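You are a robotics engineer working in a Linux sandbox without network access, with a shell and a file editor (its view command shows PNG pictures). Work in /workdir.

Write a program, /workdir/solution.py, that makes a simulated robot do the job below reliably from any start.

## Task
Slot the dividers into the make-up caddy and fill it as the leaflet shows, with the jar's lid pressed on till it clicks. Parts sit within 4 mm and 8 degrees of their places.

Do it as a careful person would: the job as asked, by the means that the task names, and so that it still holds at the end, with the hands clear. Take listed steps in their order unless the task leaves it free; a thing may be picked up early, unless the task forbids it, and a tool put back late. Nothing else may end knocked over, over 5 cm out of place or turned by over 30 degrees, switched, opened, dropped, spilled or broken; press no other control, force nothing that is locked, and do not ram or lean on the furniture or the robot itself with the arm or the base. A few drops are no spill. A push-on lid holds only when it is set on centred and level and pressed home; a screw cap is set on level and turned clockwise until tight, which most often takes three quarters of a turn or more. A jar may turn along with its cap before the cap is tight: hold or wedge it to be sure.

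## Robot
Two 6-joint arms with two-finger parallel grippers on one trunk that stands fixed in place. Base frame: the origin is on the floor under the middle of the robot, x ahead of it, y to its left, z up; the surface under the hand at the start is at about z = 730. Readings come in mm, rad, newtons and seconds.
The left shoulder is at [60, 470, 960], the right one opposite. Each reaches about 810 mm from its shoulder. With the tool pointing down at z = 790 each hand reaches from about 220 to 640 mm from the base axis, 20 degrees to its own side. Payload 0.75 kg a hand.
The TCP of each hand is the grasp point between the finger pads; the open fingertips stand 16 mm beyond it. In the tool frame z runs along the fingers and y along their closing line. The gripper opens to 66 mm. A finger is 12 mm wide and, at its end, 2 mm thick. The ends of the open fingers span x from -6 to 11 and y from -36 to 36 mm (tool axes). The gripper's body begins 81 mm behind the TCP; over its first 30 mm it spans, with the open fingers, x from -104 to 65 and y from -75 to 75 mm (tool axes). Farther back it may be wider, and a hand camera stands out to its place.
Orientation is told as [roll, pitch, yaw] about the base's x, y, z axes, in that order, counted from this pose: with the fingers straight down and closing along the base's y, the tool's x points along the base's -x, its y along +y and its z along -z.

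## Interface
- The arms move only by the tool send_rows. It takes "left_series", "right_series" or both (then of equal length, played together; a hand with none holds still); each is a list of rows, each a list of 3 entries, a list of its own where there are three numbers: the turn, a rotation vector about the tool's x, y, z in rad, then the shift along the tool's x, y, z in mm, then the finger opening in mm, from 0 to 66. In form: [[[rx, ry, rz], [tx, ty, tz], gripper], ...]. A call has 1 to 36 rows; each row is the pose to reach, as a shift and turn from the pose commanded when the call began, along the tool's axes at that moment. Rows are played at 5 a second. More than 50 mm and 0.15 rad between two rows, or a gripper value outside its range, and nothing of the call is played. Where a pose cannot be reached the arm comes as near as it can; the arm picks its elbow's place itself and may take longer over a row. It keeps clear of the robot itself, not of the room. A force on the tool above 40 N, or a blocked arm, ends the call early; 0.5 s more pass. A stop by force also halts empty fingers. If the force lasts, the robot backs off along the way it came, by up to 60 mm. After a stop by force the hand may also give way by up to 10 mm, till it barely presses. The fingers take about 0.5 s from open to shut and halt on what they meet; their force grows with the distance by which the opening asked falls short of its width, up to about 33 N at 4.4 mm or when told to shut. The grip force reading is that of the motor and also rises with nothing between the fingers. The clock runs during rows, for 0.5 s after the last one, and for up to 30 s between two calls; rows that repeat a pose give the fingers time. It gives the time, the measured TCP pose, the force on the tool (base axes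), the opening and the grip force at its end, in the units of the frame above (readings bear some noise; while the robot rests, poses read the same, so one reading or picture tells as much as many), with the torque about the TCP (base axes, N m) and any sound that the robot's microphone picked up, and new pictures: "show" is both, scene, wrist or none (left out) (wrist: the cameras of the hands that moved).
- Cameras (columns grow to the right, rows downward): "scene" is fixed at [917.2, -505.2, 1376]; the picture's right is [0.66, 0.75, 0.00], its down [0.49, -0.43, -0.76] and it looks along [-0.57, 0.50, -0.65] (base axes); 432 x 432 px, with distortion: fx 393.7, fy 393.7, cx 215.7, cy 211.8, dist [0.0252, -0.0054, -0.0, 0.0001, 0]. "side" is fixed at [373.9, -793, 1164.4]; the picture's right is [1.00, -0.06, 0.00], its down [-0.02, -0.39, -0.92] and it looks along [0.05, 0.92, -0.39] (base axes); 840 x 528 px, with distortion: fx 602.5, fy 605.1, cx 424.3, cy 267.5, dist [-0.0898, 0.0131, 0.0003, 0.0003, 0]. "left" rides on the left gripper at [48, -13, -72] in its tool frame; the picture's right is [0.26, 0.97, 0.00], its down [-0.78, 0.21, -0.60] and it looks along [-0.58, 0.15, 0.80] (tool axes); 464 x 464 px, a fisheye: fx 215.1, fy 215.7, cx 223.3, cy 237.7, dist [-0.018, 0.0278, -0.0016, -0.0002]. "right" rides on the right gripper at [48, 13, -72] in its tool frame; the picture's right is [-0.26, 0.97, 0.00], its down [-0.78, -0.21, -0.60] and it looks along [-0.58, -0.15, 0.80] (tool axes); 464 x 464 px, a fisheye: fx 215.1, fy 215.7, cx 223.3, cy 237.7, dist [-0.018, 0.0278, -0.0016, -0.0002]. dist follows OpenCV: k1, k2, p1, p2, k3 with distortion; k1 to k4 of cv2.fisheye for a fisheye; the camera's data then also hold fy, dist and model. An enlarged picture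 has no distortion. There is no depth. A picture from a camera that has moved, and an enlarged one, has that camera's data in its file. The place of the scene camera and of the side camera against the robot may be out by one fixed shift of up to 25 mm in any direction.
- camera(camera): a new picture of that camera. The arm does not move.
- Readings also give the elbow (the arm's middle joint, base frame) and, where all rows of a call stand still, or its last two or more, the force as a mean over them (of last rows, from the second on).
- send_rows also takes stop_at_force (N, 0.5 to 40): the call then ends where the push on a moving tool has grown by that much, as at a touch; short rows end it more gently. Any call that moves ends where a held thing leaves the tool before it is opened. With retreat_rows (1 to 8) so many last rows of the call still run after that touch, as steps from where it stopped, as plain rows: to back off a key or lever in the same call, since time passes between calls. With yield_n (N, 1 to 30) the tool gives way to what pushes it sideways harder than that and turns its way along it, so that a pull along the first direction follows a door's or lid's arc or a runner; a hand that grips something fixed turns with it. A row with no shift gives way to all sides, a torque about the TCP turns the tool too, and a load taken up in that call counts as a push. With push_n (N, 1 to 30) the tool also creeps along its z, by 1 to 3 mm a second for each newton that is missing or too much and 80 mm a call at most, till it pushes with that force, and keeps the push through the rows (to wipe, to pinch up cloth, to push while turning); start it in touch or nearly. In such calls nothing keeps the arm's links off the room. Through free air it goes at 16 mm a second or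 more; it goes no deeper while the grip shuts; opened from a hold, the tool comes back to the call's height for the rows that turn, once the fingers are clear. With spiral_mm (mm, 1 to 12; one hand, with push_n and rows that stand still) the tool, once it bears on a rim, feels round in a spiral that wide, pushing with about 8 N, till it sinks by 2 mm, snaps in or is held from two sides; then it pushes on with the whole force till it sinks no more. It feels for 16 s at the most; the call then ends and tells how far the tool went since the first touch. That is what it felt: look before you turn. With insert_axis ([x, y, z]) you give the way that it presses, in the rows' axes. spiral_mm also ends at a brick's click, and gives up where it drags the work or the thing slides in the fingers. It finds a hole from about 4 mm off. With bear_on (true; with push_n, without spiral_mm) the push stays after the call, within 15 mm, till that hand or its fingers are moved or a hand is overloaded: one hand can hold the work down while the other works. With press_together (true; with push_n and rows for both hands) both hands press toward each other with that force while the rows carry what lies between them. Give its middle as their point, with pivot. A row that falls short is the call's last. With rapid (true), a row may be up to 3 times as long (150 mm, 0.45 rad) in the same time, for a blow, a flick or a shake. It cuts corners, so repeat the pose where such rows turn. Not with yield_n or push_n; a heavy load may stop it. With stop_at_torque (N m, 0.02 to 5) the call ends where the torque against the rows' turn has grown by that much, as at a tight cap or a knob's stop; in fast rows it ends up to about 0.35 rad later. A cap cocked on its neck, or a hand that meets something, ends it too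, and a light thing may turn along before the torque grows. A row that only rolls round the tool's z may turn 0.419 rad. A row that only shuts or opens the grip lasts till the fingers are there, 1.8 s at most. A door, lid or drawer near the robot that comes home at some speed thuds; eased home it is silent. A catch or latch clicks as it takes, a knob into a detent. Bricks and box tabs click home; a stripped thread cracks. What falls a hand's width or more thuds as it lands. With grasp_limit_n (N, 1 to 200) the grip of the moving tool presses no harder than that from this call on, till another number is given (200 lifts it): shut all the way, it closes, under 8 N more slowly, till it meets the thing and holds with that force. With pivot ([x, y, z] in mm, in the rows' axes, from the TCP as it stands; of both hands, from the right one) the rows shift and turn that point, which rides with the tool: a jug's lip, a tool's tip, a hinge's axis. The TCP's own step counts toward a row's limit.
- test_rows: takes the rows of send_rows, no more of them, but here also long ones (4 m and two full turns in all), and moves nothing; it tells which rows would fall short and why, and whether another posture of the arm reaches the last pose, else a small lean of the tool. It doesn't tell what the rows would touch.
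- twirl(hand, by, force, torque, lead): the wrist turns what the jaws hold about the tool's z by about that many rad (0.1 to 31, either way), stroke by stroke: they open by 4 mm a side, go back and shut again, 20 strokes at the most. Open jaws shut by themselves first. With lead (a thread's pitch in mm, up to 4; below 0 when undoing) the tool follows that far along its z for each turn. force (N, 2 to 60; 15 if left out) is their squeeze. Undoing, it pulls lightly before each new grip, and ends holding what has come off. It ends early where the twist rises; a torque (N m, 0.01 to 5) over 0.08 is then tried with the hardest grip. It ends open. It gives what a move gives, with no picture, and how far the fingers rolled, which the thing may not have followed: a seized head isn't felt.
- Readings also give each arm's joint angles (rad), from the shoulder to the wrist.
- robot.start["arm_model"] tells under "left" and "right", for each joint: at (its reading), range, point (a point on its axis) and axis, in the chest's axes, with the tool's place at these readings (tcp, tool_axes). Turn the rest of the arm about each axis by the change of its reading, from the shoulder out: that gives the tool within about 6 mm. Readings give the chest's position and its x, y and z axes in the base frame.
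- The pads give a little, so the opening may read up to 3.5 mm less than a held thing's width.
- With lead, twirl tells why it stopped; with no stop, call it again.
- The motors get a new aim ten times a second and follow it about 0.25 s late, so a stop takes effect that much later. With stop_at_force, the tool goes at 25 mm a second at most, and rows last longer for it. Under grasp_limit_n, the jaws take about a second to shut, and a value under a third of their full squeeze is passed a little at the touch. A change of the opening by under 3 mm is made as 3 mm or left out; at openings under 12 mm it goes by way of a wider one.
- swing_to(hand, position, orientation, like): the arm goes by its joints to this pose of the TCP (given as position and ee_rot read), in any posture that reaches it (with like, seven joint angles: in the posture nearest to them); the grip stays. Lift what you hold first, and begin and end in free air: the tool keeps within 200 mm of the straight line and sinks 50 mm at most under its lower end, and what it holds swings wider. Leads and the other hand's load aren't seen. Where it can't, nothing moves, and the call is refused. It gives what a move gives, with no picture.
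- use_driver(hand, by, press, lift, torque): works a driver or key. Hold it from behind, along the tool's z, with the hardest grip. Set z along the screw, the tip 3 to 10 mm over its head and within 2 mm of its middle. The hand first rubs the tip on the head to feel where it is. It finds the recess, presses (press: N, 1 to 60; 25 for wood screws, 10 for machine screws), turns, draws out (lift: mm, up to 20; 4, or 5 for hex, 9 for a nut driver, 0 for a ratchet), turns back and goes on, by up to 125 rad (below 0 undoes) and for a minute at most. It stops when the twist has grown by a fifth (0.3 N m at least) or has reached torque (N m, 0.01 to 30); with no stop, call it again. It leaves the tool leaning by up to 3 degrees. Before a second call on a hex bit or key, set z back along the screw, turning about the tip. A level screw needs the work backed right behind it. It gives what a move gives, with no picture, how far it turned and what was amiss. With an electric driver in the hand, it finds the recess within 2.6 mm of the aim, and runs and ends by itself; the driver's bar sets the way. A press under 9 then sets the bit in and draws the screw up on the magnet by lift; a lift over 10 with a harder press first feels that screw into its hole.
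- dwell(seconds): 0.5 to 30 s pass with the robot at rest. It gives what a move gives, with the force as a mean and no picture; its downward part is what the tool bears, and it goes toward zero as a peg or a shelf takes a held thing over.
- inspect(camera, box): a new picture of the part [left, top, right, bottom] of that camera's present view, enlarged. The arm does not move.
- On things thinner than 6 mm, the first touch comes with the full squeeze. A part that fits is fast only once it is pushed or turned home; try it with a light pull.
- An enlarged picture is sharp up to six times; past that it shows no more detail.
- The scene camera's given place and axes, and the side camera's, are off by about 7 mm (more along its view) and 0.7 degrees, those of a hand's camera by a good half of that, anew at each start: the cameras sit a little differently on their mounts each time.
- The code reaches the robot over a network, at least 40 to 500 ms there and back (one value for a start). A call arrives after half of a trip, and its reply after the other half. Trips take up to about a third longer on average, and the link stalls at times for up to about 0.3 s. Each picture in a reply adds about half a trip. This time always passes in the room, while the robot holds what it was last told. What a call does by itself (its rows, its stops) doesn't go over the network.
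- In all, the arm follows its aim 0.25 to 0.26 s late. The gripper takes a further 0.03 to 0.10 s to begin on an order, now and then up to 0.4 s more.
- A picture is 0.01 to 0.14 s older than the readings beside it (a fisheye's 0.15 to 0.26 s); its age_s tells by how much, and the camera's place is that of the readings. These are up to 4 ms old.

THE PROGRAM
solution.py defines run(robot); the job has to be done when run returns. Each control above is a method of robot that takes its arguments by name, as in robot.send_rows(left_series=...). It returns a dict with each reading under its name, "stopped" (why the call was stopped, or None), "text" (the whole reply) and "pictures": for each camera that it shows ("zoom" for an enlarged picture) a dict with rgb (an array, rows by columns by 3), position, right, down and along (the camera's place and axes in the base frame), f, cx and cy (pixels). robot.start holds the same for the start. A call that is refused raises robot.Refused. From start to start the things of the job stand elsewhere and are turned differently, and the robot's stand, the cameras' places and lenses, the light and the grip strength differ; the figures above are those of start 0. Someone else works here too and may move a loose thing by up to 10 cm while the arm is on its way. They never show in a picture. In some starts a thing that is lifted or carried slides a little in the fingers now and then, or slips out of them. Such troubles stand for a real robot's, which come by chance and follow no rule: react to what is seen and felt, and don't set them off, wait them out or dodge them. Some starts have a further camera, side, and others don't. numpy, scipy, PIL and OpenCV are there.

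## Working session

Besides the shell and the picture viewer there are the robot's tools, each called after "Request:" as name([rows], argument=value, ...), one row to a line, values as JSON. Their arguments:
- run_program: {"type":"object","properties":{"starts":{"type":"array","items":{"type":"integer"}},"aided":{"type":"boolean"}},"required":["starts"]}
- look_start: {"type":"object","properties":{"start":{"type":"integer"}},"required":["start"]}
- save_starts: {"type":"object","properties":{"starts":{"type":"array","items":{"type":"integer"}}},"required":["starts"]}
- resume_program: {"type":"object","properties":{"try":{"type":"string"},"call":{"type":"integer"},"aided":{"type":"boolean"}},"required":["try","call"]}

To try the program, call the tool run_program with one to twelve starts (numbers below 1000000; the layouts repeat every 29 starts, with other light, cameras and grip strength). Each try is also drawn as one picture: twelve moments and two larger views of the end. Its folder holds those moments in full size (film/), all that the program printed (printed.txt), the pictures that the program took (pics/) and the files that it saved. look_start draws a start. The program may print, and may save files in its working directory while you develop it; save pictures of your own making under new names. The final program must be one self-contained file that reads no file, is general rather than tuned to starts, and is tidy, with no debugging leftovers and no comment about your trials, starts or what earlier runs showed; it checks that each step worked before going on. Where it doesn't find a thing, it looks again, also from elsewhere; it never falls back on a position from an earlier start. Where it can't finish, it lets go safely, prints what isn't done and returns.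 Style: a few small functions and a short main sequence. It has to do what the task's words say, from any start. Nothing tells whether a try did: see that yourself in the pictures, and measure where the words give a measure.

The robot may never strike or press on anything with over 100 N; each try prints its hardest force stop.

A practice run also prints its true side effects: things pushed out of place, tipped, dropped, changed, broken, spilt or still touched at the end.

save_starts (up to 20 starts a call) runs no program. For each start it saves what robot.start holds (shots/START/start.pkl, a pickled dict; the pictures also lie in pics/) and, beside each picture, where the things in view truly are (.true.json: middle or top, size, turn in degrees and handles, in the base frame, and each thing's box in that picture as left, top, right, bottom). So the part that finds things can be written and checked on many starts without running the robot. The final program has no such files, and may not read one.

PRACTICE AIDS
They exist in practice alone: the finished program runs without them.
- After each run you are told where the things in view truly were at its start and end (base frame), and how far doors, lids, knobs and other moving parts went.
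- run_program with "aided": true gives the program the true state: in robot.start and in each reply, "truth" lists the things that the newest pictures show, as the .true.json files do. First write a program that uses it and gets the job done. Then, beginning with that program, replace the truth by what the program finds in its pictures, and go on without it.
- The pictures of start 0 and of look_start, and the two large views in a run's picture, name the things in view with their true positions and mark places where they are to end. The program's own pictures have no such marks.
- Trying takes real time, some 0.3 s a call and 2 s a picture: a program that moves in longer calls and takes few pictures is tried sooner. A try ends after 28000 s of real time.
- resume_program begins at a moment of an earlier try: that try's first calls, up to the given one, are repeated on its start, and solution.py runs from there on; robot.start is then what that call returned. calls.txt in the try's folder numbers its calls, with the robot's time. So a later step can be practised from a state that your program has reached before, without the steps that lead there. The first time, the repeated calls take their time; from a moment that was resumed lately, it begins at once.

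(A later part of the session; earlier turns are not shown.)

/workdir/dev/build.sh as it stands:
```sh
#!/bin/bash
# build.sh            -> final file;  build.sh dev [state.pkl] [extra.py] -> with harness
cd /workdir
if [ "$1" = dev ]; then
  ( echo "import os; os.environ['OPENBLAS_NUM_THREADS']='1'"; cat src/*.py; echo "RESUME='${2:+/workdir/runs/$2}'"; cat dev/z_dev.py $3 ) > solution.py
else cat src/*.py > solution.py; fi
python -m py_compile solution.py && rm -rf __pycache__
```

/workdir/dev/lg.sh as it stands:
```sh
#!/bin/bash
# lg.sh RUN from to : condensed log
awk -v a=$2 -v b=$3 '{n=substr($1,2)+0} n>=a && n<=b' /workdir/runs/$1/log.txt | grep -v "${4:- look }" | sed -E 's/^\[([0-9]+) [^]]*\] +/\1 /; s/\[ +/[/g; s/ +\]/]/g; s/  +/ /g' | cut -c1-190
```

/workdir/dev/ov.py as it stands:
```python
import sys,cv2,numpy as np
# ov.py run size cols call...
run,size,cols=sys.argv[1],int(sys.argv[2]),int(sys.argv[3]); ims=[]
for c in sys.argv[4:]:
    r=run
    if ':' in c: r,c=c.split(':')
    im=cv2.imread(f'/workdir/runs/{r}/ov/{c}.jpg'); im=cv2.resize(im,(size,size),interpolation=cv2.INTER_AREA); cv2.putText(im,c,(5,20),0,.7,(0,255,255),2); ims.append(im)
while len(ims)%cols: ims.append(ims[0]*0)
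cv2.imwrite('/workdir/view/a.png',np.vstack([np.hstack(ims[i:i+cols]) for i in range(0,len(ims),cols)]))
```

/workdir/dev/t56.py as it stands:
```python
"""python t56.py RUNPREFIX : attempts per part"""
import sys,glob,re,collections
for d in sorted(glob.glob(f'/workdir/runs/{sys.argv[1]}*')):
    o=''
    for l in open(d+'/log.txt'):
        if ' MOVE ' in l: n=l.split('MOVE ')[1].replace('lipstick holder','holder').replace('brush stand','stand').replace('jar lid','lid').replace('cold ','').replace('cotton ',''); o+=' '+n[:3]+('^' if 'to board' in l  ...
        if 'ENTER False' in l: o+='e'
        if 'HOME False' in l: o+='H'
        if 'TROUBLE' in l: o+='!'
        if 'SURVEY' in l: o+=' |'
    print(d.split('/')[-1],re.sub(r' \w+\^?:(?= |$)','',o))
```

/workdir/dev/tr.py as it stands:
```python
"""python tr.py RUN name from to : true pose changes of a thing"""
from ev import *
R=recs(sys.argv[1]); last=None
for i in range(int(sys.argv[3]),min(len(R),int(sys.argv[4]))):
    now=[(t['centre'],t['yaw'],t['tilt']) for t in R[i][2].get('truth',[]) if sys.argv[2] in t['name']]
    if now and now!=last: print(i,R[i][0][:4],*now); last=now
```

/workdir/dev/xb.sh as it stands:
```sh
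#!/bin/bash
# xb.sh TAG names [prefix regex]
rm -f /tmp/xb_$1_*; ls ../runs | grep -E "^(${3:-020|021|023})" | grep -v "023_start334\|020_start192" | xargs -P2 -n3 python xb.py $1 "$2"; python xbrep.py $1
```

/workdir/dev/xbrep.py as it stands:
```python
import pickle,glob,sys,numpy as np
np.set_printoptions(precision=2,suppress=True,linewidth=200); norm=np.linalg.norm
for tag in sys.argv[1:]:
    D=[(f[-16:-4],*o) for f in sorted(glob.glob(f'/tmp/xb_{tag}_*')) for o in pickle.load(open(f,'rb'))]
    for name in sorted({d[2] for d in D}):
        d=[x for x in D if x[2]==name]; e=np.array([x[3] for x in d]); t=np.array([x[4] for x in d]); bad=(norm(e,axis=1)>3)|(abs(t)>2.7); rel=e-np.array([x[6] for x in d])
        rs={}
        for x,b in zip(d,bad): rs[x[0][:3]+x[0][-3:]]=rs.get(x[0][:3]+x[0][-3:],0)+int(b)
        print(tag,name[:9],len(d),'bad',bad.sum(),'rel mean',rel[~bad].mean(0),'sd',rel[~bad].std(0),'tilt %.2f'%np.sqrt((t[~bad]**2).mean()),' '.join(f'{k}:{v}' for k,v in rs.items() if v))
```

Request:
run_program(starts=[348,349,352,354,356,357,359,362,363,364,365,370], aided=true)

```text
start 348: the program ran to its end; ended at 851 s after 499 calls; force stops 0; side effects: none; picture: runs/024_start348/film.png
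truly, at the start (base frame, mm): short divider middle [482.0, 302.0, 758.0], turned -3.0 degrees; short divider middle [480.0, 252.0, 758.0], turned -3.0 degrees; handle divider middle [485.0, 352.0, 788.0], turned -3.0 degrees; lipstick holder middle [351.0, 246.0, 766.0], turned -2.0 degrees; gold lipstick middle [374.0, 184.0, 775.0], turned 72.0 degrees; gold lipstick middle [579.0, 186.0, 775.0], turned -180.0 degrees; gold lipstick middle [324.0, -125.0, 775.0], turned 179.0 degrees; gold lipstick middle [327.0, -23.0, 775.0], turned -175.0 degrees; brush stand middle [632.0, 291.0, 768.0], turned 116.0 degrees; blusher brush middle [569.0, -296.0, 807.0], turned -93.0 degrees; cotton pad jar middle [471.0, -146.0, 769.0], turned -93.0 degrees; toner bottle middle [571.0, -141.0, 799.0], turned -93.0 degrees; cologne bottle middle [486.0, -320.0, 782.0], turned 75.0 degrees; cold cream jar middle [386.0, -126.0, 769.0], turned 6.0 degrees; jar lid middle [466.0, -241.0, 753.0], turned -93.0 degrees; purple work board middle [469.0, 35.0, 752.0], turned -93.0 degrees
truly, at the end (base frame, mm): short divider middle [507.0, 75.0, 764.0], turned -2.0 degrees; short divider middle [504.0, -1.0, 764.0], turned -2.0 degrees; handle divider middle [505.0, 37.0, 794.0], turned -92.0 degrees; lipstick holder middle [350.0, 245.0, 766.0], turned -2.0 degrees; gold lipstick middle [374.0, 184.0, 775.0], turned 72.0 degrees; gold lipstick middle [579.0, 186.0, 775.0], turned -180.0 degrees; gold lipstick middle [324.0, -125.0, 775.0], turned 179.0 degrees; gold lipstick middle [326.0, -23.0, 775.0], turned -175.0 degrees; brush stand middle [632.0, 291.0, 768.0], turned 116.0 degrees; blusher brush middle [569.0, -296.0, 807.0], turned -93.0 degrees; cotton pad jar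 middle [471.0, -146.0, 769.0], turned -93.0 degrees; toner bottle middle [571.0, -141.0, 799.0], turned -93.0 degrees; cologne bottle middle [486.0, -320.0, 782.0], turned 75.0 degrees; cold cream jar middle [386.0, -126.0, 769.0], turned 6.0 degrees; jar lid middle [466.0, -241.0, 753.0], turned -93.0 degrees
The caddy is complete.
calls 499 t 851 cpu 115

start 349: the program ran to its end; ended at 792 s after 418 calls; force stops 0; side effects: none; picture: runs/024_start349/film.png
truly, at the start (base frame, mm): short divider middle [446.0, 310.0, 758.0], turned -11.0 degrees; short divider middle [436.0, 261.0, 758.0], turned -11.0 degrees; handle divider middle [456.0, 359.0, 788.0], turned -11.0 degrees; lipstick holder middle [296.0, 264.0, 766.0], turned 126.0 degrees; gold lipstick middle [443.0, 211.0, 775.0], turned -74.0 degrees; gold lipstick middle [359.0, 165.0, 775.0], turned -178.0 degrees; gold lipstick middle [254.0, 23.0, 775.0], turned 48.0 degrees; gold lipstick middle [302.0, -64.0, 775.0], turned -19.0 degrees; brush stand middle [554.0, 212.0, 768.0], turned -15.0 degrees; blusher brush middle [442.0, -294.0, 807.0], turned -101.0 degrees; cotton pad jar middle [253.0, -149.0, 769.0], turned -8.0 degrees; toner bottle middle [364.0, -120.0, 799.0], turned 134.0 degrees; cologne bottle middle [430.0, -355.0, 772.0], turned -5.0 degrees; cold cream jar middle [235.0, -67.0, 769.0], turned -31.0 degrees; jar lid middle [349.0, -224.0, 753.0], turned -101.0 degrees; caddy tray middle [437.0, 38.0, 756.0], turned -101.0 degrees
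truly, at the end (base frame, mm): short divider middle [434.0, 84.0, 764.0], turned -9.0 degrees; short divider middle [422.0, 9.0, 764.0], turned -9.0 degrees; handle divider middle [427.0, 47.0, 794.0], turned -99.0 degrees; lipstick holder middle [296.0, 264.0, 766.0], turned 126.0 degrees; gold lipstick middle [443.0, 211.0, 775.0], turned -74.0 degrees; gold lipstick middle [359.0, 165.0, 775.0], turned -178.0 degrees; gold lipstick middle [254.0, 23.0, 775.0], turned 48.0 degrees; gold lipstick middle [302.0, -64.0, 775.0], turned -19.0 degrees; brush stand middle [554.0, 212.0, 768.0], turned -15.0 degrees; blusher brush middle [442.0, -294.0, 807.0], turned -101.0 degrees; cotton pad jar middle [253.0, -149.0, 769.0], turned -8.0 degrees; toner bottle middle [364.0, -120.0, 799.0], turned 134.0 degrees; cologne bottle middle [430.0, -355.0, 772.0], turned -5.0 degrees; cold cream jar middle [235.0, -67.0, 769.0], turned -31.0 degrees; jar lid middle [349.0, -224.0, 753.0], turned -101.0 degrees
The caddy is complete.
calls 418 t 792 cpu 100

start 352: the program ran to its end; ended at 920 s after 464 calls; force stops 0; side effects: none; picture: runs/024_start352/film.png
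truly, at the start (base frame, mm): short divider middle [427.0, 435.0, 758.0], turned 3.0 degrees; short divider middle [430.0, 385.0, 758.0], turned 3.0 degrees; handle divider middle [424.0, 485.0, 788.0], turned 3.0 degrees; lipstick holder middle [597.0, 432.0, 764.0], turned 145.0 degrees; gold lipstick middle [282.0, 349.0, 775.0], turned 39.0 degrees; gold lipstick middle [277.0, 392.0, 775.0], turned -119.0 degrees; gold lipstick middle [396.0, 40.0, 775.0], turned 4.0 degrees; gold lipstick middle [312.0, 103.0, 775.0], turned -151.0 degrees; brush stand middle [538.0, 338.0, 768.0], turned -87.0 degrees; blusher brush middle [577.0, -150.0, 807.0], turned -87.0 degrees; cotton pad jar middle [492.0, -27.0, 769.0], turned 105.0 degrees; toner bottle middle [563.0, 4.0, 799.0], turned -87.0 degrees; cologne bottle middle [574.0, -246.0, 772.0], turned 178.0 degrees; cold cream jar middle [337.0, -60.0, 769.0], turned 128.0 degrees; jar lid middle [470.0, -107.0, 753.0], turned -87.0 degrees; purple work board middle [443.0, 167.0, 752.0], turned -87.0 degrees
truly, at the end (base frame, mm): short divider middle [482.0, 200.0, 764.0], turned 4.0 degrees; short divider middle [487.0, 124.0, 764.0], turned 4.0 degrees; handle divider middle [484.0, 163.0, 794.0], turned -86.0 degrees; lipstick holder middle [599.0, 432.0, 764.0], turned 146.0 degrees; gold lipstick middle [282.0, 349.0, 775.0], turned 39.0 degrees; gold lipstick middle [277.0, 391.0, 775.0], turned -119.0 degrees; gold lipstick middle [396.0, 40.0, 775.0], turned 4.0 degrees; gold lipstick middle [312.0, 103.0, 775.0], turned -151.0 degrees; brush stand middle [538.0, 338.0, 768.0], turned -87.0 degrees; blusher brush middle [578.0, -150.0, 807.0], turned -87.0 degrees; cotton pad jar middle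 [492.0, -27.0, 769.0], turned 105.0 degrees; toner bottle middle [563.0, 4.0, 799.0], turned -87.0 degrees; cologne bottle middle [574.0, -246.0, 772.0], turned 178.0 degrees; cold cream jar middle [337.0, -60.0, 769.0], turned 128.0 degrees; jar lid middle [470.0, -107.0, 753.0], turned -87.0 degrees; purple work board middle [443.0, 167.0, 752.0], turned -87.0 degrees
The caddy is complete.
calls 464 t 920 cpu 187

start 354: the program ran to its end; ended at 830 s after 428 calls; force stops 0; side effects: none; picture: runs/024_start354/film.png
truly, at the start (base frame, mm): short divider middle [424.0, 342.0, 758.0], turned 4.0 degrees; short divider middle [427.0, 293.0, 758.0], turned 4.0 degrees; handle divider middle [420.0, 392.0, 788.0], turned 4.0 degrees; lipstick holder middle [299.0, 319.0, 766.0], turned 29.0 degrees; gold lipstick middle [318.0, 189.0, 775.0], turned -10.0 degrees; gold lipstick middle [447.0, 234.0, 775.0], turned 148.0 degrees; gold lipstick middle [308.0, -70.0, 775.0], turned -37.0 degrees; gold lipstick middle [385.0, -73.0, 775.0], turned 55.0 degrees; brush stand middle [557.0, 306.0, 768.0], turned 83.0 degrees; blusher brush middle [581.0, -241.0, 807.0], turned -86.0 degrees; cotton pad jar middle [466.0, -104.0, 769.0], turned -86.0 degrees; toner bottle middle [565.0, -151.0, 799.0], turned 82.0 degrees; cologne bottle middle [596.0, -327.0, 772.0], turned -75.0 degrees; cold cream jar middle [379.0, -153.0, 769.0], turned 131.0 degrees; jar lid middle [472.0, -198.0, 753.0], turned -86.0 degrees; purple work board middle [443.0, 75.0, 752.0], turned -86.0 degrees
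truly, at the end (base frame, mm): short divider middle [489.0, 105.0, 764.0], turned 6.0 degrees; short divider middle [496.0, 29.0, 764.0], turned 6.0 degrees; handle divider middle [492.0, 67.0, 794.0], turned -84.0 degrees; lipstick holder middle [299.0, 319.0, 766.0], turned 29.0 degrees; gold lipstick middle [318.0, 188.0, 775.0], turned -10.0 degrees; gold lipstick middle [447.0, 234.0, 775.0], turned 148.0 degrees; gold lipstick middle [308.0, -70.0, 775.0], turned -37.0 degrees; gold lipstick middle [385.0, -74.0, 775.0], turned 55.0 degrees; brush stand middle [557.0, 306.0, 768.0], turned 83.0 degrees; blusher brush middle [581.0, -241.0, 807.0], turned -86.0 degrees; cotton pad jar middle [466.0, -104.0, 769.0], turned -86.0 degrees; toner bottle middle [565.0, -151.0, 799.0], turned 82.0 degrees; cologne bottle middle [596.0, -327.0, 772.0], turned -75.0 degrees; cold cream jar middle [379.0, -153.0, 769.0], turned 131.0 degrees; jar lid middle [473.0, -199.0, 753.0], turned -86.0 degrees
The caddy is complete.
calls 428 t 829 cpu 105

start 356: the program ran to its end; ended at 977 s after 515 calls; force stops 0; side effects: none; picture: runs/024_start356/film.png
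truly, at the start (base frame, mm): short divider middle [417.0, 296.0, 758.0], turned 5.0 degrees; short divider middle [421.0, 247.0, 758.0], turned 5.0 degrees; handle divider middle [413.0, 346.0, 788.0], turned 5.0 degrees; lipstick holder middle [284.0, 248.0, 766.0], turned 79.0 degrees; gold lipstick middle [336.0, 374.0, 775.0], turned -69.0 degrees; gold lipstick middle [591.0, 77.0, 775.0], turned 161.0 degrees; gold lipstick middle [301.0, -151.0, 775.0], turned 39.0 degrees; gold lipstick middle [319.0, -30.0, 775.0], turned 124.0 degrees; brush stand middle [288.0, 148.0, 768.0], turned -14.0 degrees; blusher brush middle [582.0, -285.0, 807.0], turned -85.0 degrees; cotton pad jar middle [465.0, -149.0, 769.0], turned -85.0 degrees; toner bottle middle [564.0, -131.0, 799.0], turned -85.0 degrees; cologne bottle middle [571.0, -215.0, 782.0], turned -85.0 degrees; cold cream jar middle [382.0, -215.0, 769.0], turned 132.0 degrees; jar lid middle [473.0, -244.0, 753.0], turned -85.0 degrees; purple work board middle [440.0, 29.0, 752.0], turned -85.0 degrees
truly, at the end (base frame, mm): short divider middle [477.0, 75.0, 764.0], turned 6.0 degrees; short divider middle [486.0, -1.0, 764.0], turned 6.0 degrees; handle divider middle [481.0, 37.0, 794.0], turned -84.0 degrees; lipstick holder middle [284.0, 248.0, 766.0], turned 79.0 degrees; gold lipstick middle [336.0, 374.0, 775.0], turned -69.0 degrees; gold lipstick middle [591.0, 77.0, 775.0], turned 161.0 degrees; gold lipstick middle [301.0, -151.0, 775.0], turned 39.0 degrees; gold lipstick middle [319.0, -30.0, 775.0], turned 124.0 degrees; brush stand middle [288.0, 148.0, 768.0], turned -14.0 degrees; blusher brush middle [582.0, -285.0, 807.0], turned -85.0 degrees; cotton pad jar middle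 [465.0, -149.0, 769.0], turned -85.0 degrees; toner bottle middle [564.0, -131.0, 799.0], turned -85.0 degrees; cologne bottle middle [571.0, -215.0, 782.0], turned -85.0 degrees; cold cream jar middle [382.0, -215.0, 769.0], turned 132.0 degrees; jar lid middle [473.0, -244.0, 753.0], turned -85.0 degrees
The caddy is complete.
calls 515 t 976 cpu 133

start 357: the program ran to its end; ended at 1132 s after 579 calls; force stops 0; side effects: none; picture: runs/024_start357/film.png
truly, at the start (base frame, mm): short divider middle [619.0, 294.0, 758.0], turned -32.0 degrees; short divider middle [592.0, 252.0, 758.0], turned -32.0 degrees; handle divider middle [646.0, 337.0, 788.0], turned -32.0 degrees; lipstick holder middle [430.0, 219.0, 766.0], turned -101.0 degrees; gold lipstick middle [646.0, 13.0, 765.0], turned 38.0 degrees; gold lipstick middle [549.0, 227.0, 775.0], turned -148.0 degrees; gold lipstick middle [341.0, 135.0, 775.0], turned -104.0 degrees; gold lipstick middle [335.0, -9.0, 775.0], turned 72.0 degrees; brush stand middle [524.0, 356.0, 768.0], turned 61.0 degrees; blusher brush middle [399.0, -268.0, 807.0], turned -122.0 degrees; cotton pad jar middle [388.0, -89.0, 769.0], turned -122.0 degrees; toner bottle middle [478.0, -134.0, 799.0], turned -122.0 degrees; cologne bottle middle [383.0, -358.0, 772.0], turned -113.0 degrees; cold cream jar middle [273.0, -72.0, 769.0], turned -33.0 degrees; jar lid middle [337.0, -170.0, 753.0], turned -122.0 degrees; purple work board middle [476.0, 68.0, 752.0], turned -122.0 degrees
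truly, at the end (base frame, mm): short divider middle [526.0, 75.0, 764.0], turned -29.0 degrees; short divider middle [489.0, 9.0, 764.0], turned -29.0 degrees; handle divider middle [508.0, 42.0, 794.0], turned -119.0 degrees; lipstick holder middle [430.0, 219.0, 766.0], turned -101.0 degrees; gold lipstick middle [646.0, 13.0, 765.0], turned 38.0 degrees; gold lipstick middle [549.0, 227.0, 775.0], turned -148.0 degrees; gold lipstick middle [341.0, 135.0, 775.0], turned -104.0 degrees; gold lipstick middle [335.0, -9.0, 775.0], turned 72.0 degrees; brush stand middle [524.0, 356.0, 768.0], turned 61.0 degrees; blusher brush middle [399.0, -268.0, 807.0], turned -122.0 degrees; cotton pad jar middle [388.0, -90.0, 769.0], turned -122.0 degrees; toner bottle middle [478.0, -135.0, 799.0], turned -122.0 degrees; cologne bottle middle [383.0, -358.0, 772.0], turned -113.0 degrees; cold cream jar middle [273.0, -73.0, 769.0], turned -33.0 degrees; jar lid middle [337.0, -170.0, 753.0], turned -122.0 degrees
Setback: the short divider does not go into its place
The caddy is complete.
calls 579 t 1132 cpu 134

start 359: the program ran to its end; ended at 939 s after 480 calls; force stops 0; side effects: none; picture: runs/024_start359/film.png
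truly, at the start (base frame, mm): short divider middle [392.0, 195.0, 758.0], turned -6.0 degrees; short divider middle [387.0, 146.0, 758.0], turned -6.0 degrees; handle divider middle [397.0, 245.0, 788.0], turned -6.0 degrees; lipstick holder middle [255.0, 167.0, 766.0], turned -63.0 degrees; gold lipstick middle [309.0, 39.0, 775.0], turned 8.0 degrees; gold lipstick middle [335.0, 118.0, 775.0], turned -3.0 degrees; gold lipstick middle [515.0, -92.0, 775.0], turned 61.0 degrees; gold lipstick middle [221.0, -158.0, 775.0], turned 111.0 degrees; brush stand middle [530.0, 116.0, 768.0], turned -40.0 degrees; blusher brush middle [447.0, -406.0, 807.0], turned -96.0 degrees; cotton pad jar middle [331.0, -235.0, 769.0], turned 99.0 degrees; toner bottle middle [457.0, -252.0, 799.0], turned -96.0 degrees; cologne bottle middle [339.0, -459.0, 776.0], turned 121.0 degrees; cold cream jar middle [232.0, -250.0, 769.0], turned -116.0 degrees; jar lid middle [347.0, -346.0, 753.0], turned -96.0 degrees; caddy tray middle [410.0, -76.0, 756.0], turned -96.0 degrees
truly, at the end (base frame, mm): short divider middle [409.0, -42.0, 764.0], turned -6.0 degrees; short divider middle [401.0, -117.0, 764.0], turned -6.0 degrees; handle divider middle [405.0, -79.0, 794.0], turned -96.0 degrees; lipstick holder middle [255.0, 167.0, 766.0], turned -63.0 degrees; gold lipstick middle [309.0, 39.0, 775.0], turned 8.0 degrees; gold lipstick middle [335.0, 118.0, 775.0], turned -3.0 degrees; gold lipstick middle [515.0, -92.0, 775.0], turned 61.0 degrees; gold lipstick middle [221.0, -158.0, 775.0], turned 111.0 degrees; brush stand middle [530.0, 116.0, 768.0], turned -40.0 degrees; blusher brush middle [447.0, -406.0, 807.0], turned -96.0 degrees; cotton pad jar middle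 [331.0, -235.0, 769.0], turned 99.0 degrees; toner bottle middle [457.0, -252.0, 799.0], turned -96.0 degrees; cologne bottle middle [339.0, -459.0, 776.0], turned 120.0 degrees; cold cream jar middle [232.0, -250.0, 769.0], turned -116.0 degrees; jar lid middle [347.0, -346.0, 753.0], turned -96.0 degrees
The caddy is complete.
calls 480 t 939 cpu 131

start 362: the program ran to its end; ended at 779 s after 418 calls; force stops 0; side effects: none; picture: runs/024_start362/film.png
truly, at the start (base frame, mm): short divider middle [436.0, 338.0, 758.0], turned -2.0 degrees; short divider middle [434.0, 288.0, 758.0], turned -2.0 degrees; handle divider middle [437.0, 388.0, 788.0], turned -2.0 degrees; lipstick holder middle [304.0, 249.0, 766.0], turned 58.0 degrees; gold lipstick middle [579.0, 101.0, 775.0], turned -46.0 degrees; gold lipstick middle [286.0, 181.0, 775.0], turned 85.0 degrees; gold lipstick middle [277.0, -17.0, 775.0], turned -48.0 degrees; gold lipstick middle [308.0, 62.0, 775.0], turned -45.0 degrees; brush stand middle [575.0, 252.0, 768.0], turned 116.0 degrees; blusher brush middle [533.0, -258.0, 807.0], turned -92.0 degrees; cotton pad jar middle [433.0, -110.0, 769.0], turned -92.0 degrees; toner bottle middle [554.0, -159.0, 799.0], turned -150.0 degrees; cologne bottle middle [452.0, -318.0, 776.0], turned 53.0 degrees; cold cream jar middle [345.0, -162.0, 769.0], turned 78.0 degrees; jar lid middle [430.0, -205.0, 753.0], turned -92.0 degrees; purple work board middle [428.0, 70.0, 752.0], turned -92.0 degrees
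truly, at the end (base frame, mm): short divider middle [470.0, 104.0, 764.0], turned -1.0 degrees; short divider middle [469.0, 28.0, 764.0], turned -1.0 degrees; handle divider middle [469.0, 66.0, 794.0], turned -91.0 degrees; lipstick holder middle [304.0, 249.0, 766.0], turned 58.0 degrees; gold lipstick middle [579.0, 101.0, 775.0], turned -46.0 degrees; gold lipstick middle [286.0, 181.0, 775.0], turned 85.0 degrees; gold lipstick middle [277.0, -17.0, 775.0], turned -48.0 degrees; gold lipstick middle [308.0, 62.0, 775.0], turned -45.0 degrees; brush stand middle [575.0, 252.0, 768.0], turned 116.0 degrees; blusher brush middle [533.0, -258.0, 807.0], turned -92.0 degrees; cotton pad jar middle [433.0, -110.0, 769.0], turned -92.0 degrees; toner bottle middle [554.0, -159.0, 799.0], turned -150.0 degrees; cologne bottle middle [452.0, -319.0, 776.0], turned 54.0 degrees; cold cream jar middle [345.0, -162.0, 769.0], turned 78.0 degrees; jar lid middle [430.0, -205.0, 753.0], turned -92.0 degrees
The caddy is complete.
calls 418 t 778 cpu 109

start 363: the program ran to its end; ended at 708 s after 414 calls; force stops 0; side effects: none; picture: runs/024_start363/film.png
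truly, at the start (base frame, mm): short divider middle [358.0, 339.0, 758.0], turned 4.0 degrees; short divider middle [362.0, 289.0, 758.0], turned 4.0 degrees; handle divider middle [355.0, 388.0, 788.0], turned 4.0 degrees; lipstick holder middle [253.0, 215.0, 766.0], turned 16.0 degrees; gold lipstick middle [324.0, 248.0, 775.0], turned -21.0 degrees; gold lipstick middle [259.0, 120.0, 775.0], turned 62.0 degrees; gold lipstick middle [283.0, -56.0, 775.0], turned 125.0 degrees; gold lipstick middle [549.0, 78.0, 765.0], turned 128.0 degrees; brush stand middle [529.0, 314.0, 766.0], turned -84.0 degrees; blusher brush middle [514.0, -245.0, 807.0], turned -86.0 degrees; cotton pad jar middle [391.0, -122.0, 769.0], turned -54.0 degrees; toner bottle middle [499.0, -91.0, 799.0], turned -86.0 degrees; cologne bottle middle [303.0, -241.0, 782.0], turned 84.0 degrees; cold cream jar middle [261.0, -126.0, 769.0], turned -142.0 degrees; jar lid middle [406.0, -202.0, 753.0], turned -86.0 degrees; caddy tray middle [422.0, 74.0, 756.0], turned -86.0 degrees
truly, at the end (base frame, mm): short divider middle [412.0, 117.0, 764.0], turned 5.0 degrees; short divider middle [418.0, 41.0, 764.0], turned -175.0 degrees; handle divider middle [415.0, 79.0, 794.0], turned -85.0 degrees; lipstick holder middle [252.0, 215.0, 766.0], turned 16.0 degrees; gold lipstick middle [324.0, 248.0, 775.0], turned -21.0 degrees; gold lipstick middle [259.0, 120.0, 775.0], turned 62.0 degrees; gold lipstick middle [283.0, -56.0, 775.0], turned 125.0 degrees; gold lipstick middle [549.0, 78.0, 765.0], turned 128.0 degrees; brush stand middle [530.0, 314.0, 765.0], turned -84.0 degrees; blusher brush middle [514.0, -245.0, 807.0], turned -86.0 degrees; cotton pad jar middle [390.0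, -122.0, 769.0], turned -54.0 degrees; toner bottle middle [498.0, -91.0, 799.0], turned -86.0 degrees; cologne bottle middle [303.0, -241.0, 782.0], turned 84.0 degrees; cold cream jar middle [261.0, -126.0, 769.0], turned -142.0 degrees; jar lid middle [406.0, -202.0, 753.0], turned -86.0 degrees
The caddy is complete.
calls 414 t 708 cpu 120

start 364: the program ran to its end; ended at 882 s after 487 calls; force stops 0; side effects: none; picture: runs/024_start364/film.png
truly, at the start (base frame, mm): short divider middle [551.0, 154.0, 758.0], turned -15.0 degrees; short divider middle [539.0, 106.0, 758.0], turned -15.0 degrees; handle divider middle [564.0, 203.0, 788.0], turned -15.0 degrees; lipstick holder middle [441.0, 69.0, 766.0], turned -67.0 degrees; gold lipstick middle [556.0, 47.0, 775.0], turned -1.0 degrees; gold lipstick middle [336.0, -54.0, 775.0], turned 99.0 degrees; gold lipstick middle [333.0, -107.0, 775.0], turned 66.0 degrees; gold lipstick middle [612.0, -202.0, 775.0], turned 124.0 degrees; brush stand middle [512.0, 274.0, 764.0], turned 161.0 degrees; blusher brush middle [512.0, -448.0, 807.0], turned -105.0 degrees; cotton pad jar middle [447.0, -281.0, 769.0], turned -105.0 degrees; toner bottle middle [546.0, -297.0, 799.0], turned -105.0 degrees; cologne bottle middle [456.0, -500.0, 772.0], turned 156.0 degrees; cold cream jar middle [356.0, -227.0, 769.0], turned 168.0 degrees; jar lid middle [423.0, -373.0, 753.0], turned -105.0 degrees; purple work board middle [483.0, -105.0, 752.0], turned -105.0 degrees
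truly, at the end (base frame, mm): short divider middle [535.0, -76.0, 764.0], turned 167.0 degrees; short divider middle [518.0, -150.0, 764.0], turned 167.0 degrees; handle divider middle [527.0, -113.0, 794.0], turned -103.0 degrees; lipstick holder middle [441.0, 69.0, 766.0], turned -67.0 degrees; gold lipstick middle [556.0, 47.0, 775.0], turned -1.0 degrees; gold lipstick middle [336.0, -54.0, 775.0], turned 99.0 degrees; gold lipstick middle [333.0, -106.0, 775.0], turned 66.0 degrees; gold lipstick middle [612.0, -202.0, 775.0], turned 124.0 degrees; brush stand middle [513.0, 275.0, 764.0], turned 160.0 degrees; blusher brush middle [512.0, -448.0, 807.0], turned -105.0 degrees; cotton pad jar middle [447.0, -281.0, 769.0], turned -105.0 degrees; toner bottle middle [546.0, -297.0, 799.0], turned -105.0 degrees; cologne bottle middle [456.0, -500.0, 772.0], turned 156.0 degrees; cold cream jar middle [356.0, -227.0, 769.0], turned 168.0 degrees; jar lid middle [423.0, -373.0, 753.0], turned -105.0 degrees
The caddy is complete.
calls 487 t 882 cpu 113

start 365: the program ran to its end; ended at 701 s after 441 calls; force stops 0; side effects: none; picture: runs/024_start365/film.png
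truly, at the start (base frame, mm): short divider middle [334.0, 218.0, 758.0], turned 0.0 degrees; short divider middle [334.0, 168.0, 758.0], turned 0.0 degrees; handle divider middle [335.0, 268.0, 788.0], turned 0.0 degrees; lipstick holder middle [248.0, 104.0, 766.0], turned 139.0 degrees; gold lipstick middle [481.0, 16.0, 775.0], turned -46.0 degrees; gold lipstick middle [328.0, 125.0, 775.0], turned -46.0 degrees; gold lipstick middle [238.0, -168.0, 775.0], turned -28.0 degrees; gold lipstick middle [207.0, -112.0, 775.0], turned -1.0 degrees; brush stand middle [465.0, 184.0, 768.0], turned -70.0 degrees; blusher brush middle [445.0, -376.0, 807.0], turned -90.0 degrees; cotton pad jar middle [341.0, -230.0, 769.0], turned -90.0 degrees; toner bottle middle [441.0, -221.0, 799.0], turned -90.0 degrees; cologne bottle middle [241.0, -362.0, 782.0], turned 36.0 degrees; cold cream jar middle [260.0, -246.0, 769.0], turned -75.0 degrees; jar lid middle [340.0, -325.0, 753.0], turned -90.0 degrees; caddy tray middle [377.0, -50.0, 756.0], turned -90.0 degrees
truly, at the end (base frame, mm): short divider middle [372.0, -10.0, 764.0], turned 0.0 degrees; short divider middle [371.0, -86.0, 764.0], turned 0.0 degrees; handle divider middle [371.0, -48.0, 794.0], turned -90.0 degrees; lipstick holder middle [248.0, 104.0, 766.0], turned 139.0 degrees; gold lipstick middle [481.0, 16.0, 775.0], turned -46.0 degrees; gold lipstick middle [328.0, 125.0, 775.0], turned -46.0 degrees; gold lipstick middle [238.0, -168.0, 775.0], turned -28.0 degrees; gold lipstick middle [207.0, -112.0, 775.0], turned -1.0 degrees; brush stand middle [465.0, 184.0, 768.0], turned -70.0 degrees; blusher brush middle [445.0, -376.0, 807.0], turned -90.0 degrees; cotton pad jar middle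 [341.0, -230.0, 769.0], turned -90.0 degrees; toner bottle middle [441.0, -221.0, 799.0], turned -90.0 degrees; cologne bottle middle [241.0, -362.0, 782.0], turned 36.0 degrees; cold cream jar middle [260.0, -246.0, 769.0], turned -75.0 degrees; jar lid middle [340.0, -325.0, 753.0], turned -90.0 degrees
The caddy is complete.
calls 441 t 701 cpu 114

start 370: the program ran to its end; ended at 774 s after 466 calls; force stops 0; side effects: none; picture: runs/024_start370/film.png
truly, at the start (base frame, mm): short divider middle [462.0, 264.0, 758.0], turned -4.0 degrees; short divider middle [459.0, 215.0, 758.0], turned -4.0 degrees; handle divider middle [465.0, 314.0, 788.0], turned -4.0 degrees; lipstick holder middle [340.0, 219.0, 766.0], turned 100.0 degrees; gold lipstick middle [387.0, 122.0, 775.0], turned -125.0 degrees; gold lipstick middle [433.0, 158.0, 775.0], turned -13.0 degrees; gold lipstick middle [293.0, -123.0, 775.0], turned -44.0 degrees; gold lipstick middle [304.0, -55.0, 775.0], turned -57.0 degrees; brush stand middle [595.0, 211.0, 768.0], turned -7.0 degrees; blusher brush middle [539.0, -335.0, 807.0], turned -94.0 degrees; cotton pad jar middle [475.0, -178.0, 769.0], turned 175.0 degrees; toner bottle middle [544.0, -180.0, 799.0], turned -94.0 degrees; cologne bottle middle [311.0, -301.0, 782.0], turned 35.0 degrees; cold cream jar middle [337.0, -197.0, 769.0], turned -94.0 degrees; jar lid middle [437.0, -278.0, 753.0], turned -94.0 degrees; purple work board middle [445.0, -3.0, 752.0], turned -94.0 degrees
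truly, at the end (base frame, mm): short divider middle [482.0, 33.0, 764.0], turned -4.0 degrees; short divider middle [476.0, -43.0, 764.0], turned -4.0 degrees; handle divider middle [479.0, -5.0, 794.0], turned -94.0 degrees; lipstick holder middle [340.0, 219.0, 766.0], turned 100.0 degrees; gold lipstick middle [387.0, 122.0, 775.0], turned -125.0 degrees; gold lipstick middle [433.0, 158.0, 775.0], turned -13.0 degrees; gold lipstick middle [293.0, -123.0, 775.0], turned -44.0 degrees; gold lipstick middle [304.0, -55.0, 775.0], turned -57.0 degrees; brush stand middle [595.0, 211.0, 768.0], turned -7.0 degrees; blusher brush middle [539.0, -335.0, 807.0], turned -94.0 degrees; cotton pad jar middle [475.0, -178.0, 769.0], turned 175.0 degrees; toner bottle middle [544.0, -180.0, 799.0], turned -94.0 degrees; cologne bottle middle [311.0, -301.0, 782.0], turned 35.0 degrees; cold cream jar middle [337.0, -197.0, 769.0], turned -94.0 degrees; jar lid middle [437.0, -278.0, 753.0], turned -94.0 degrees
The caddy is complete.
calls 466 t 774 cpu 119
```

```bash
cd /workdir/dev; ./build.sh; cat ../runs/024_*/log.txt | grep BIAS | awk '{print $5,$7,$8}' | sort | uniq -c; for r in ../runs/024_*; do echo -n "$r "; grep BIAS $r/log.txt | awk '{printf "%s%s%s ", substr($5,1,1), $7*10/7, ($8=="True"?"+":"-")}'; echo; done; python t56.py 024
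```

```text
     24 handle 0.0 False
     24 handle 0.0 True
     21 handle 0.7 False
     27 handle 0.7 True
     21 handle 1.4 False
     27 handle 1.4 True
      8 short 0.0 False
     17 short 0.0 True
      5 short 0.7 False
     20 short 0.7 True
      6 short 1.4 False
     19 short 1.4 True
../runs/024_start348 s1+ s2+ s0+ s0+ s2+ s1+ h0- h2+ h1+ h0- h2+ h1+ h2+ h1+ h1- h2+ h0- h0- 
../runs/024_start349 s1+ s2- s0- s0+ s1+ s2+ h1+ h2+ h0+ h1+ h0+ h2- h1+ h2- h0+ h1+ h0+ h2+ 
../runs/024_start352 s0- s2+ s1+ s0+ s2+ s1- h0- h2+ h2- h1+ h0- h1+ h2+ h0- h1- h2- h0+ h1- 
../runs/024_start354 s2- s0+ s1- s1+ s2- s0+ h2+ h2+ h2+ h2- h1- h1- h0- h0+ h0+ h0- h1- h1+ 
../runs/024_start356 s2+ s1+ s0+ s2+ s1+ s0- h0+ h0- h2+ h0- h0- h1+ h2+ h2+ h2- h1- h1- h1- 
../runs/024_start357 s0+ s2+ s1+ s2- s1- s0- s2+ s1+ s0+ h1+ h2- h2- h0+ h0+ h0+ h1+ h0- h2- h2- h1- h1- 
../runs/024_start359 s2+ s1+ s0+ s1+ s0+ s2- h2- h0+ h2- h0+ h2+ h1+ h1+ h1- h1+ h0- h0- h2- 
../runs/024_start362 s2+ s0+ s1+ s2+ s0+ s1+ h0+ h2+ h0+ h0+ h1+ h2- h2+ h1- h1- h0- h2+ h1- 
../runs/024_start363 s2+ s0+ s1+ s0- s1- s2+ h0+ h1- h1- h1+ h2- h2+ h0+ h2+ h1+ h0+ h2- h0+ 
../runs/024_start364 s1+ s0+ s2+ s1- s0- s2- h0+ h2+ h0- h1+ h2- h0- h2- h0- h1- h2- h1- h1+ 
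../runs/024_start365 s1+ s2+ s0- s0+ s1+ s2+ h0- h1+ h0+ h1+ h1+ h0+ h1+ h2+ h0+ h2+ h2+ h2- 
../runs/024_start370 s2+ s0- s1+ s1+ s0+ s2+ h2+ h1- h0- h1+ h1- h2+ h2- h1+ h0- h0- h0- h2+ 
024_start348  | han:eeeeeeee |
024_start349  | sho:ee han:ee |
024_start352  | sho:e sho:eeee han:eeeeeeee |
024_start354  | sho:ee sho:eee han:eeeeee |
024_start356  | sho:e han:eeeeeeeeeee |
024_start357  | sho:eeeeeeeee! | han:eeeeeeeee |
024_start359  | sho:e sho:ee han:eeeeeee |
024_start362  | han:eeeee |
024_start363  | sho:ee han:eeee |
024_start364  | sho:eeee han:eeeeeeee |
024_start365  | sho:e han:eee |
024_start370  | sho:e han:eeeeeee |
```

```bash
cd /workdir/dev; mkdir -p /tmp/old; mv /tmp/xb_d_* /tmp/old/; ./xb.sh d divider "024"; python t80.py | grep -v "   col"; python t57.py 024_start357 | head -9
```

```text
d handle di 641 bad 1 rel mean [-0.19  0.5  -0.08] sd [0.51 0.55 0.43] tilt 0.42 024356:1
d short div 395 bad 13 rel mean [ 0.16 -0.07  0.64] sd [0.69 0.7  0.61] tilt 0.98 024348:1 024349:2 024357:7 024359:2 024370:1
handle columns: len lat- lat+ h- h+ roll
  both 14 free [ 0.1 -0.8 -0.8 34.4 35.1  0.2] sd [1.3 1.6 1.7 5.  5.5 0.5] end [-0.   0.8  0.7 25.  25.1  0.5] [1.8 2.  2.  0.9 0.9 0.6]
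  deep 2 free [-0.5 -1.2  0.1 38.  39.7  0.1] sd [1.3 0.  0.3 1.  0.5 0.5] end [ 0.2  1.1  1.  16.8 15.9  0.3] [0.1 0.5 0.4 0.4 0.3 0.1]
  minus 17 free [-0.6 -0.3 -0.4 31.3 31.5  0. ] sd [1.  1.1 0.7 3.3 3.4 0.3] end [-1.7  0.3  0.2 25.1 17.1 -0.2] [1.3 1.2 0.7 0.8 2.5 0.7]
  ok 90 free [-0.3 -0.2 -0.2 31.2 31.4  0. ] sd [0.8 0.9 1.1 2.3 2.7 0.2] end [-0.3  0.4  0.4 11.9 11.8 -0.2] [0.5 0.5 0.5 1.5 1.6 0.3]
  plus 45 free [ 0.1 -0.3 -0.3 31.8 31.9  0. ] sd [1.  1.1 1.2 4.  4.  0.3] end [ 1.6  1.1  0.7 16.2 25.1  0.1] [2.2 0.7 1.1 3.2 0.8 0.4]
   max off 0 0.5 17 0.59
   max off 0.5 0.8 27 0.78
   max off 0.8 1.1 24 0.58
   max off 1.1 1.5 44 0.55
   max off 1.5 9 56 0.38
short columns: len lat- lat+ h- h+ roll
  both 13 free [-0.3  0.6  0.6 29.7 29.4 -0.1] sd [1.2 1.3 1.2 1.7 0.9 0.2] end [ 0.1  0.2  0.8 25.3 25.4 -0.1] [1.2 0.7 1.4 0.6 0.8 0.5]
  deep 3 free [ 0.   0.6  0.7 28.4 28.5  0.1] sd [0.8 1.  0.8 0.6 0.7 0.2] end [-0.7 -0.3 -1.2 14.5 15.7 -0.1] [0.6 0.4 1.1 0.9 1.2 0.5]
  minus 5 free [ 0.7  1.2  1.  28.8 29.1  0.3] sd [1.  1.4 1.3 0.8 0.8 0.4] end [-2.4  1.  -0.2 26.9 11.9 -0. ] [0.7 0.7 0.6 0.7 3.1 0.3]
  ok 73 free [ 0.1  0.3  0.2 29.3 29.5  0.1] sd [1.1 1.2 1.3 1.3 1.5 0.4] end [-0.3  0.1 -0.  10.  10.2 -0.2] [0.4 0.7 0.6 1.3 1.3 0.4]
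  plus 8 free [-0.6  0.9  1.  28.7 28.9  0.2] sd [0.6 1.  1.1 1.3 1.3 0.4] end [ 0.6  0.7  0.4 13.9 25.7  0.1] [0.5 0.4 0.9 3.7 1.  0.4]
   max off 0 0.5 4 1.00
   max off 0.5 0.8 16 0.69
   max off 0.8 1.1 15 0.80
   max off 1.1 1.5 23 0.78
   max off 1.5 9 44 0.64
357 115 short aim [ -2.1 -38.9] last h 26 true(len,lat) [ -3.  -38.4] tilt [-0.   0.8] yaw 1.0
357 126 short aim [ -1.8 -40.3] last h 20 true(len,lat) [ -2.1 -38.9] tilt [-3.2  0.1] yaw 0.0
357 135 short aim [ -1.  -40.8] last h 23 true(len,lat) [ -0.8 -38.6] tilt [-3.8 -0.2] yaw 1.0
357 149 short aim [ -0.4 -40. ] last h 18 true(len,lat) [ -1.3 -39.4] tilt [-6.7 -0.6] yaw 1.0
357 164 short aim [ -0.8 -38.6] last h 14 true(len,lat) [ -0.8 -38.6] tilt [-0.4 -0.5] yaw 0.0
357 175 short aim [  0.9 -39.7] last h 18 true(len,lat) [ -2.1 -38.9] tilt [-7.3  0.4] yaw 0.0
357 190 short aim [ -9.9 -39.9] last h 15 true(len,lat) [ -8.7 -41.8] tilt [10.9 -0.5] yaw -2.0
357 206 short aim [ -0.2 -37.7] last h 16 true(len,lat) [ -2.4 -37.5] tilt [-9.3  0.2] yaw 0.0
357 221 short aim  last h 17 true(len,lat) [-10.2 -38.5] tilt [ 9.4 -0.5] yaw 0.0
```

```bash
cd /workdir/dev; grep " grasp short" ../runs/024_start357/log.txt | cut -c1-140 | head -5; ./lg.sh 024_start357 164 206 | cut -c1-130
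```

```text
[21 61s c39]  grasp short divider cost 6.2 left Grip(x=-44, z=22, width=5, opening=20, edgewise=False) lean 18
[93 212s c51]  grasp short divider cost 2.9 left Grip(x=-16, z=22, width=5, opening=20, edgewise=False) lean 24
164 exam 0.79/102 0.78/97 [-0.2 -1.1 -0.3][-0.1 -0.3 -0.3] part at [-32.9 51.6 20.3] tilt [-0.5 -0.4] yaw 90.7
164 ENTER False
165 l 7r at [-33.1 40. 76.4] off [-0.1 1.6 5.1][0.4 -0.2 -0.1] F [-0.2 0.5 -5.3] w 4.2
166 l 6r at [-32.2 36.6 60.7] off [0.8 -1.8 -3.5][-0.7 0.3 0.1] F [-11.7 10.2 1.6] w 4.2
167 l 9r at [-33.5 38.8 63.4] off [-0.5 0.5 -0.9][0.2 -0.1 -0.1] F [5.1 -4. 2.2] w 4.2
169 exam 0.82/93 0.92/137 [0.5 -0.5 0.4][0.2 -0.3 0.1] part at [-32.9 52.8 34.6] tilt [-0.4 -0.4] yaw 91.0
170 l 8r at [-34.2 39.8 64.4] off [-0.7 0.6 0.6][0.2 0.1 0.4] F [-3.2 3. 2.8] w 4.2
171 l 9r at [-33.3 39.5 64.8] off [0.2 0.3 1.][0.1 -0.2 0.1] F [3.2 -1.7 3.4] w 4.2
172 l 4r at [-33.3 39.2 60.8] off [0.2 0. 6.][0.3 -0.2 0.1] F [-8.6 7.4 9.5] w 4.2
173 l 3r at [-33.2 37.2 50.4] off [0.3 -2. -4.4][-0.3 -0. -0.3] F [6.5 -5.8 4.8] w 4.2
175 exam 0.76/92 0.84/95 [-0.2 3.4 2.3][7.6 0.4 0.1] part at [-33.2 53.8 23.8] tilt [0.4 -7.3] yaw 90.8
175 ENTER False
176 l 9r at [-34.9 13.7 69.2] off [1.5 -0.6 0.6][-0.1 -0.1 -0.4] F [-0.8 1.3 -5.1] w 4.2
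177 l 7r at [-36.4 15.5 61.6] off [-0.2 0.8 -0.3][0.2 -0.2 0.1] F [-15.7 11.6 1.1] w 4.2
178 l 8r at [-36.3 14.5 61.6] off [-0.1 -0.3 -0.3][-0. 0.1 0.] F [-11. 9.4 1.5] w 4.2
179 l 8r at [-35.9 15.3 63.9] off [0.4 0.5 1.9][0.2 -0.1 -0.] F [4.2 -2.6 2.3] w 4.2
180 l 8r at [-37.2 14.8 63.6] off [-1. 0.1 1.7][0.1 0.1 0.] F [-4.2 3. 3.] w 4.2
182 exam 0.68/98 0.83/128 [0.7 0.6 0.4][0.2 -0.3 0.9] part at [-36.5 28.5 35.4] tilt [-0.2 -0.2] yaw 91.9
183 l 8r at [-38.3 14.4 61.6] off [-1.3 -0.4 -0.6][-0.1 0.3 -0.] F [-9.9 9. 3.5] w 4.2
184 l 8r at [-36.8 15.1 61.8] off [0.2 0.3 -0.4][0.1 -0.1 0.] F [6. -4.8 4.2] w 4.2
185 l 8r at [-36.1 15.3 65.4] off [0.9 0.6 3.2][0.3 0. 0.1] F [3.6 -2.8 1.7] w 4.2
186 l 8r at [-36.6 13.9 61.4] off [0.4 -0.9 -0.8][-0.2 -0.2 -0.2] F [-6.6 4.9 3.1] w 4.2
187 l 4r at [-36.9 14.9 57.5] off [0.1 -0.3 3.9][0. -0. -0.1] F [-9.9 8.1 4.5] w 4.4
188 l 3r at [-37.3 15.8 52.4] off [-0.3 0.6 -1.2][0.2 -0. -0.1] F [-13.4 9.6 4.1] w 4.2
190 exam 0.61/93 0.78/104 [-1.1 -2.6 -2.6][-11.1 -0.5 0.1] part at [-38.6 26.4 21.] tilt [-0.5 10.9] yaw 91.2
190 ENTER False
191 l 11r at [-36.7 31.2 69.9] off [-1.5 1.3 -1.3][-0.2 0.2 0.] F [15.3 -12.5 -2.4] w 4.2
192 l 7r at [-34.7 28.7 63.4] off [0.4 -1.2 -0.8][-0.1 -0.1 0.] F [-4.3 4.7 2.] w 4.2
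194 exam 0.81/93 0.91/138 [-0. -1.9 -0.3][0. 0.4 -0.] part at [-35.2 42. 33.8] tilt [0.3 0.] yaw 91.6
195 l 8r at [-34.7 28.5 65.7] off [0.5 0.3 2.1][0.3 0.2 -0.] F [2.9 -1.6 2.4] w 4.2
196 l 9r at [-36.2 28.5 63.5] off [-0.9 0.4 -0.1][-0. -0.1 -0.] F [2.8 -2. 3.1] w 4.2
197 l 9r at [-35.3 26.1 61.5] off [-0.1 -2.1 -2.1][-0.6 0.1 0.1] F [-3.9 4.3 2.3] w 4.2
198 l 9r at [-35.1 28.5 64.1] off [0.1 0.3 0.4][0.1 -0.1 0.1] F [0.5 -0.9 2.7] w 4.2
199 l 4r at [-34.8 28.7 60.3] off [0.4 0.6 5.7][0.2 -0.1 0.1] F [-0.3 0.4 7.4] w 4.2
200 l 3r at [-35.4 26.8 50.8] off [-0.1 -1.4 -3.8][-0.2 0. 0.1] F [-0.1 0.3 3.] w 4.2
202 exam 0.78/90 0.87/101 [0.2 2.5 1.6][4.3 0.2 -0.1] part at [-35.8 41.6 23.8] tilt [0.2 -4.1] yaw 92.7
203 l 10r at [-33.9 30.5 51.1] off [1. 3.8 7.][0.9 -0.4 -0.2] F [-14.1 11.4 1.9] w 4.2
204 l 3r at [-34. 29.2 47.3] off [0.8 2.5 3.2][0.3 -0.4 -0.3] F [-1.1 1.1 3.6] w 4.2
206 exam 0.63/82 0.90/95 [-0.5 1.5 2.6][9.1 0.6 -0.] part at [-34.9 44.9 21.8] tilt [0.2 -9.3] yaw 92.3
206 ENTER False
```

```bash
cd /workdir/dev; ./lg.sh 024_start357 163 194 xxx | grep look | cut -c1-170; python tr.py 024_start357 "caddy tray" 160 210; python ov.py 024_start357 480 3 174 175 182
```

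```text
163 look l 0.91/369 [-0.3 -1.2 0.1][0. -0. -0.] tray 0.95/117[0.2 1.4 -0.] short 0.77/99[0.2 1.4 -0.] handl 0.97/38[-1.4 -0. 0.]
164 look r zoom 0.92/491 [-0. -0. -0.][-0. 0. -0.] handl 0.97/64[1.4 0. -0.]
168 look l 0.90/402 [0.2 0.4 -0.1][0. 0. 0.] handl 0.98/41[-1.2 0.1 0.]
169 look r zoom 0.92/556 [-0. 0. -0.1][-0. 0. 0.] 
174 look l 0.89/376 [0.1 0.1 0.1][-0. 0. 0.] 
175 look r zoom 0.91/488 [-0. 0. -0.][-0. 0. -0.] 
181 look l 0.72/421 [0.8 0.3 0.5][0.1 -0.2 -0.1] tray 0.49/175[-1.3 -0.5 -0.] short 0.73/59[-1.3 -0.3 -0.] gold 0.84/31[1.6 1.4 0.]
182 look r zoom 0.70/604 [0. 0. -0.][-0. 0. -0.] tray 0.07/110
189 look l 0.78/362 [-1.2 1.1 0.2][0. -0. 0.1] tray 0.66/119[-1.4 -6.8 -0.] short 0.62/71[-1.4 -6.7 -0.] gold 0.88/33[-1.4 1.1 0.]
190 look r zoom 0.77/591 [-0.2 0. 0.][0. -0. 0.] tray 0.43/170
193 look l 0.85/413 [0.2 1. -0.9][-0.1 0.1 0.1] tray 0.75/137[-0.2 -1.4 -0.] handl 0.98/41[-0.3 1.8 -0.] gold 0.91/79[0.5 2. 0.]
194 look r zoom 0.91/579 [-0. 0. -0.][-0. 0. 0.] tray 0.97/149[0. -2.4 -0.] short 0.80/118[0. -2. -0.] handl 0.94/105[0.2 -1.8 -0.]
160 insp ([517.0, 37.0, 756.0], -121.0, 0)
161 send ([518.0, 35.0, 756.0], -121.0, 0)
172 send ([519.0, 35.0, 756.0], -121.0, 0)
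176 send ([507.0, 45.0, 756.0], -119.0, 0)
191 send ([511.0, 43.0, 756.0], -120.0, 0)
200 send ([511.0, 44.0, 756.0], -120.0, 0)
203 send ([512.0, 42.0, 756.0], -120.0, 0)
207 send ([510.0, 43.0, 756.0], -119.0, 0)
209 send ([511.0, 43.0, 756.0], -119.0, 0)
```

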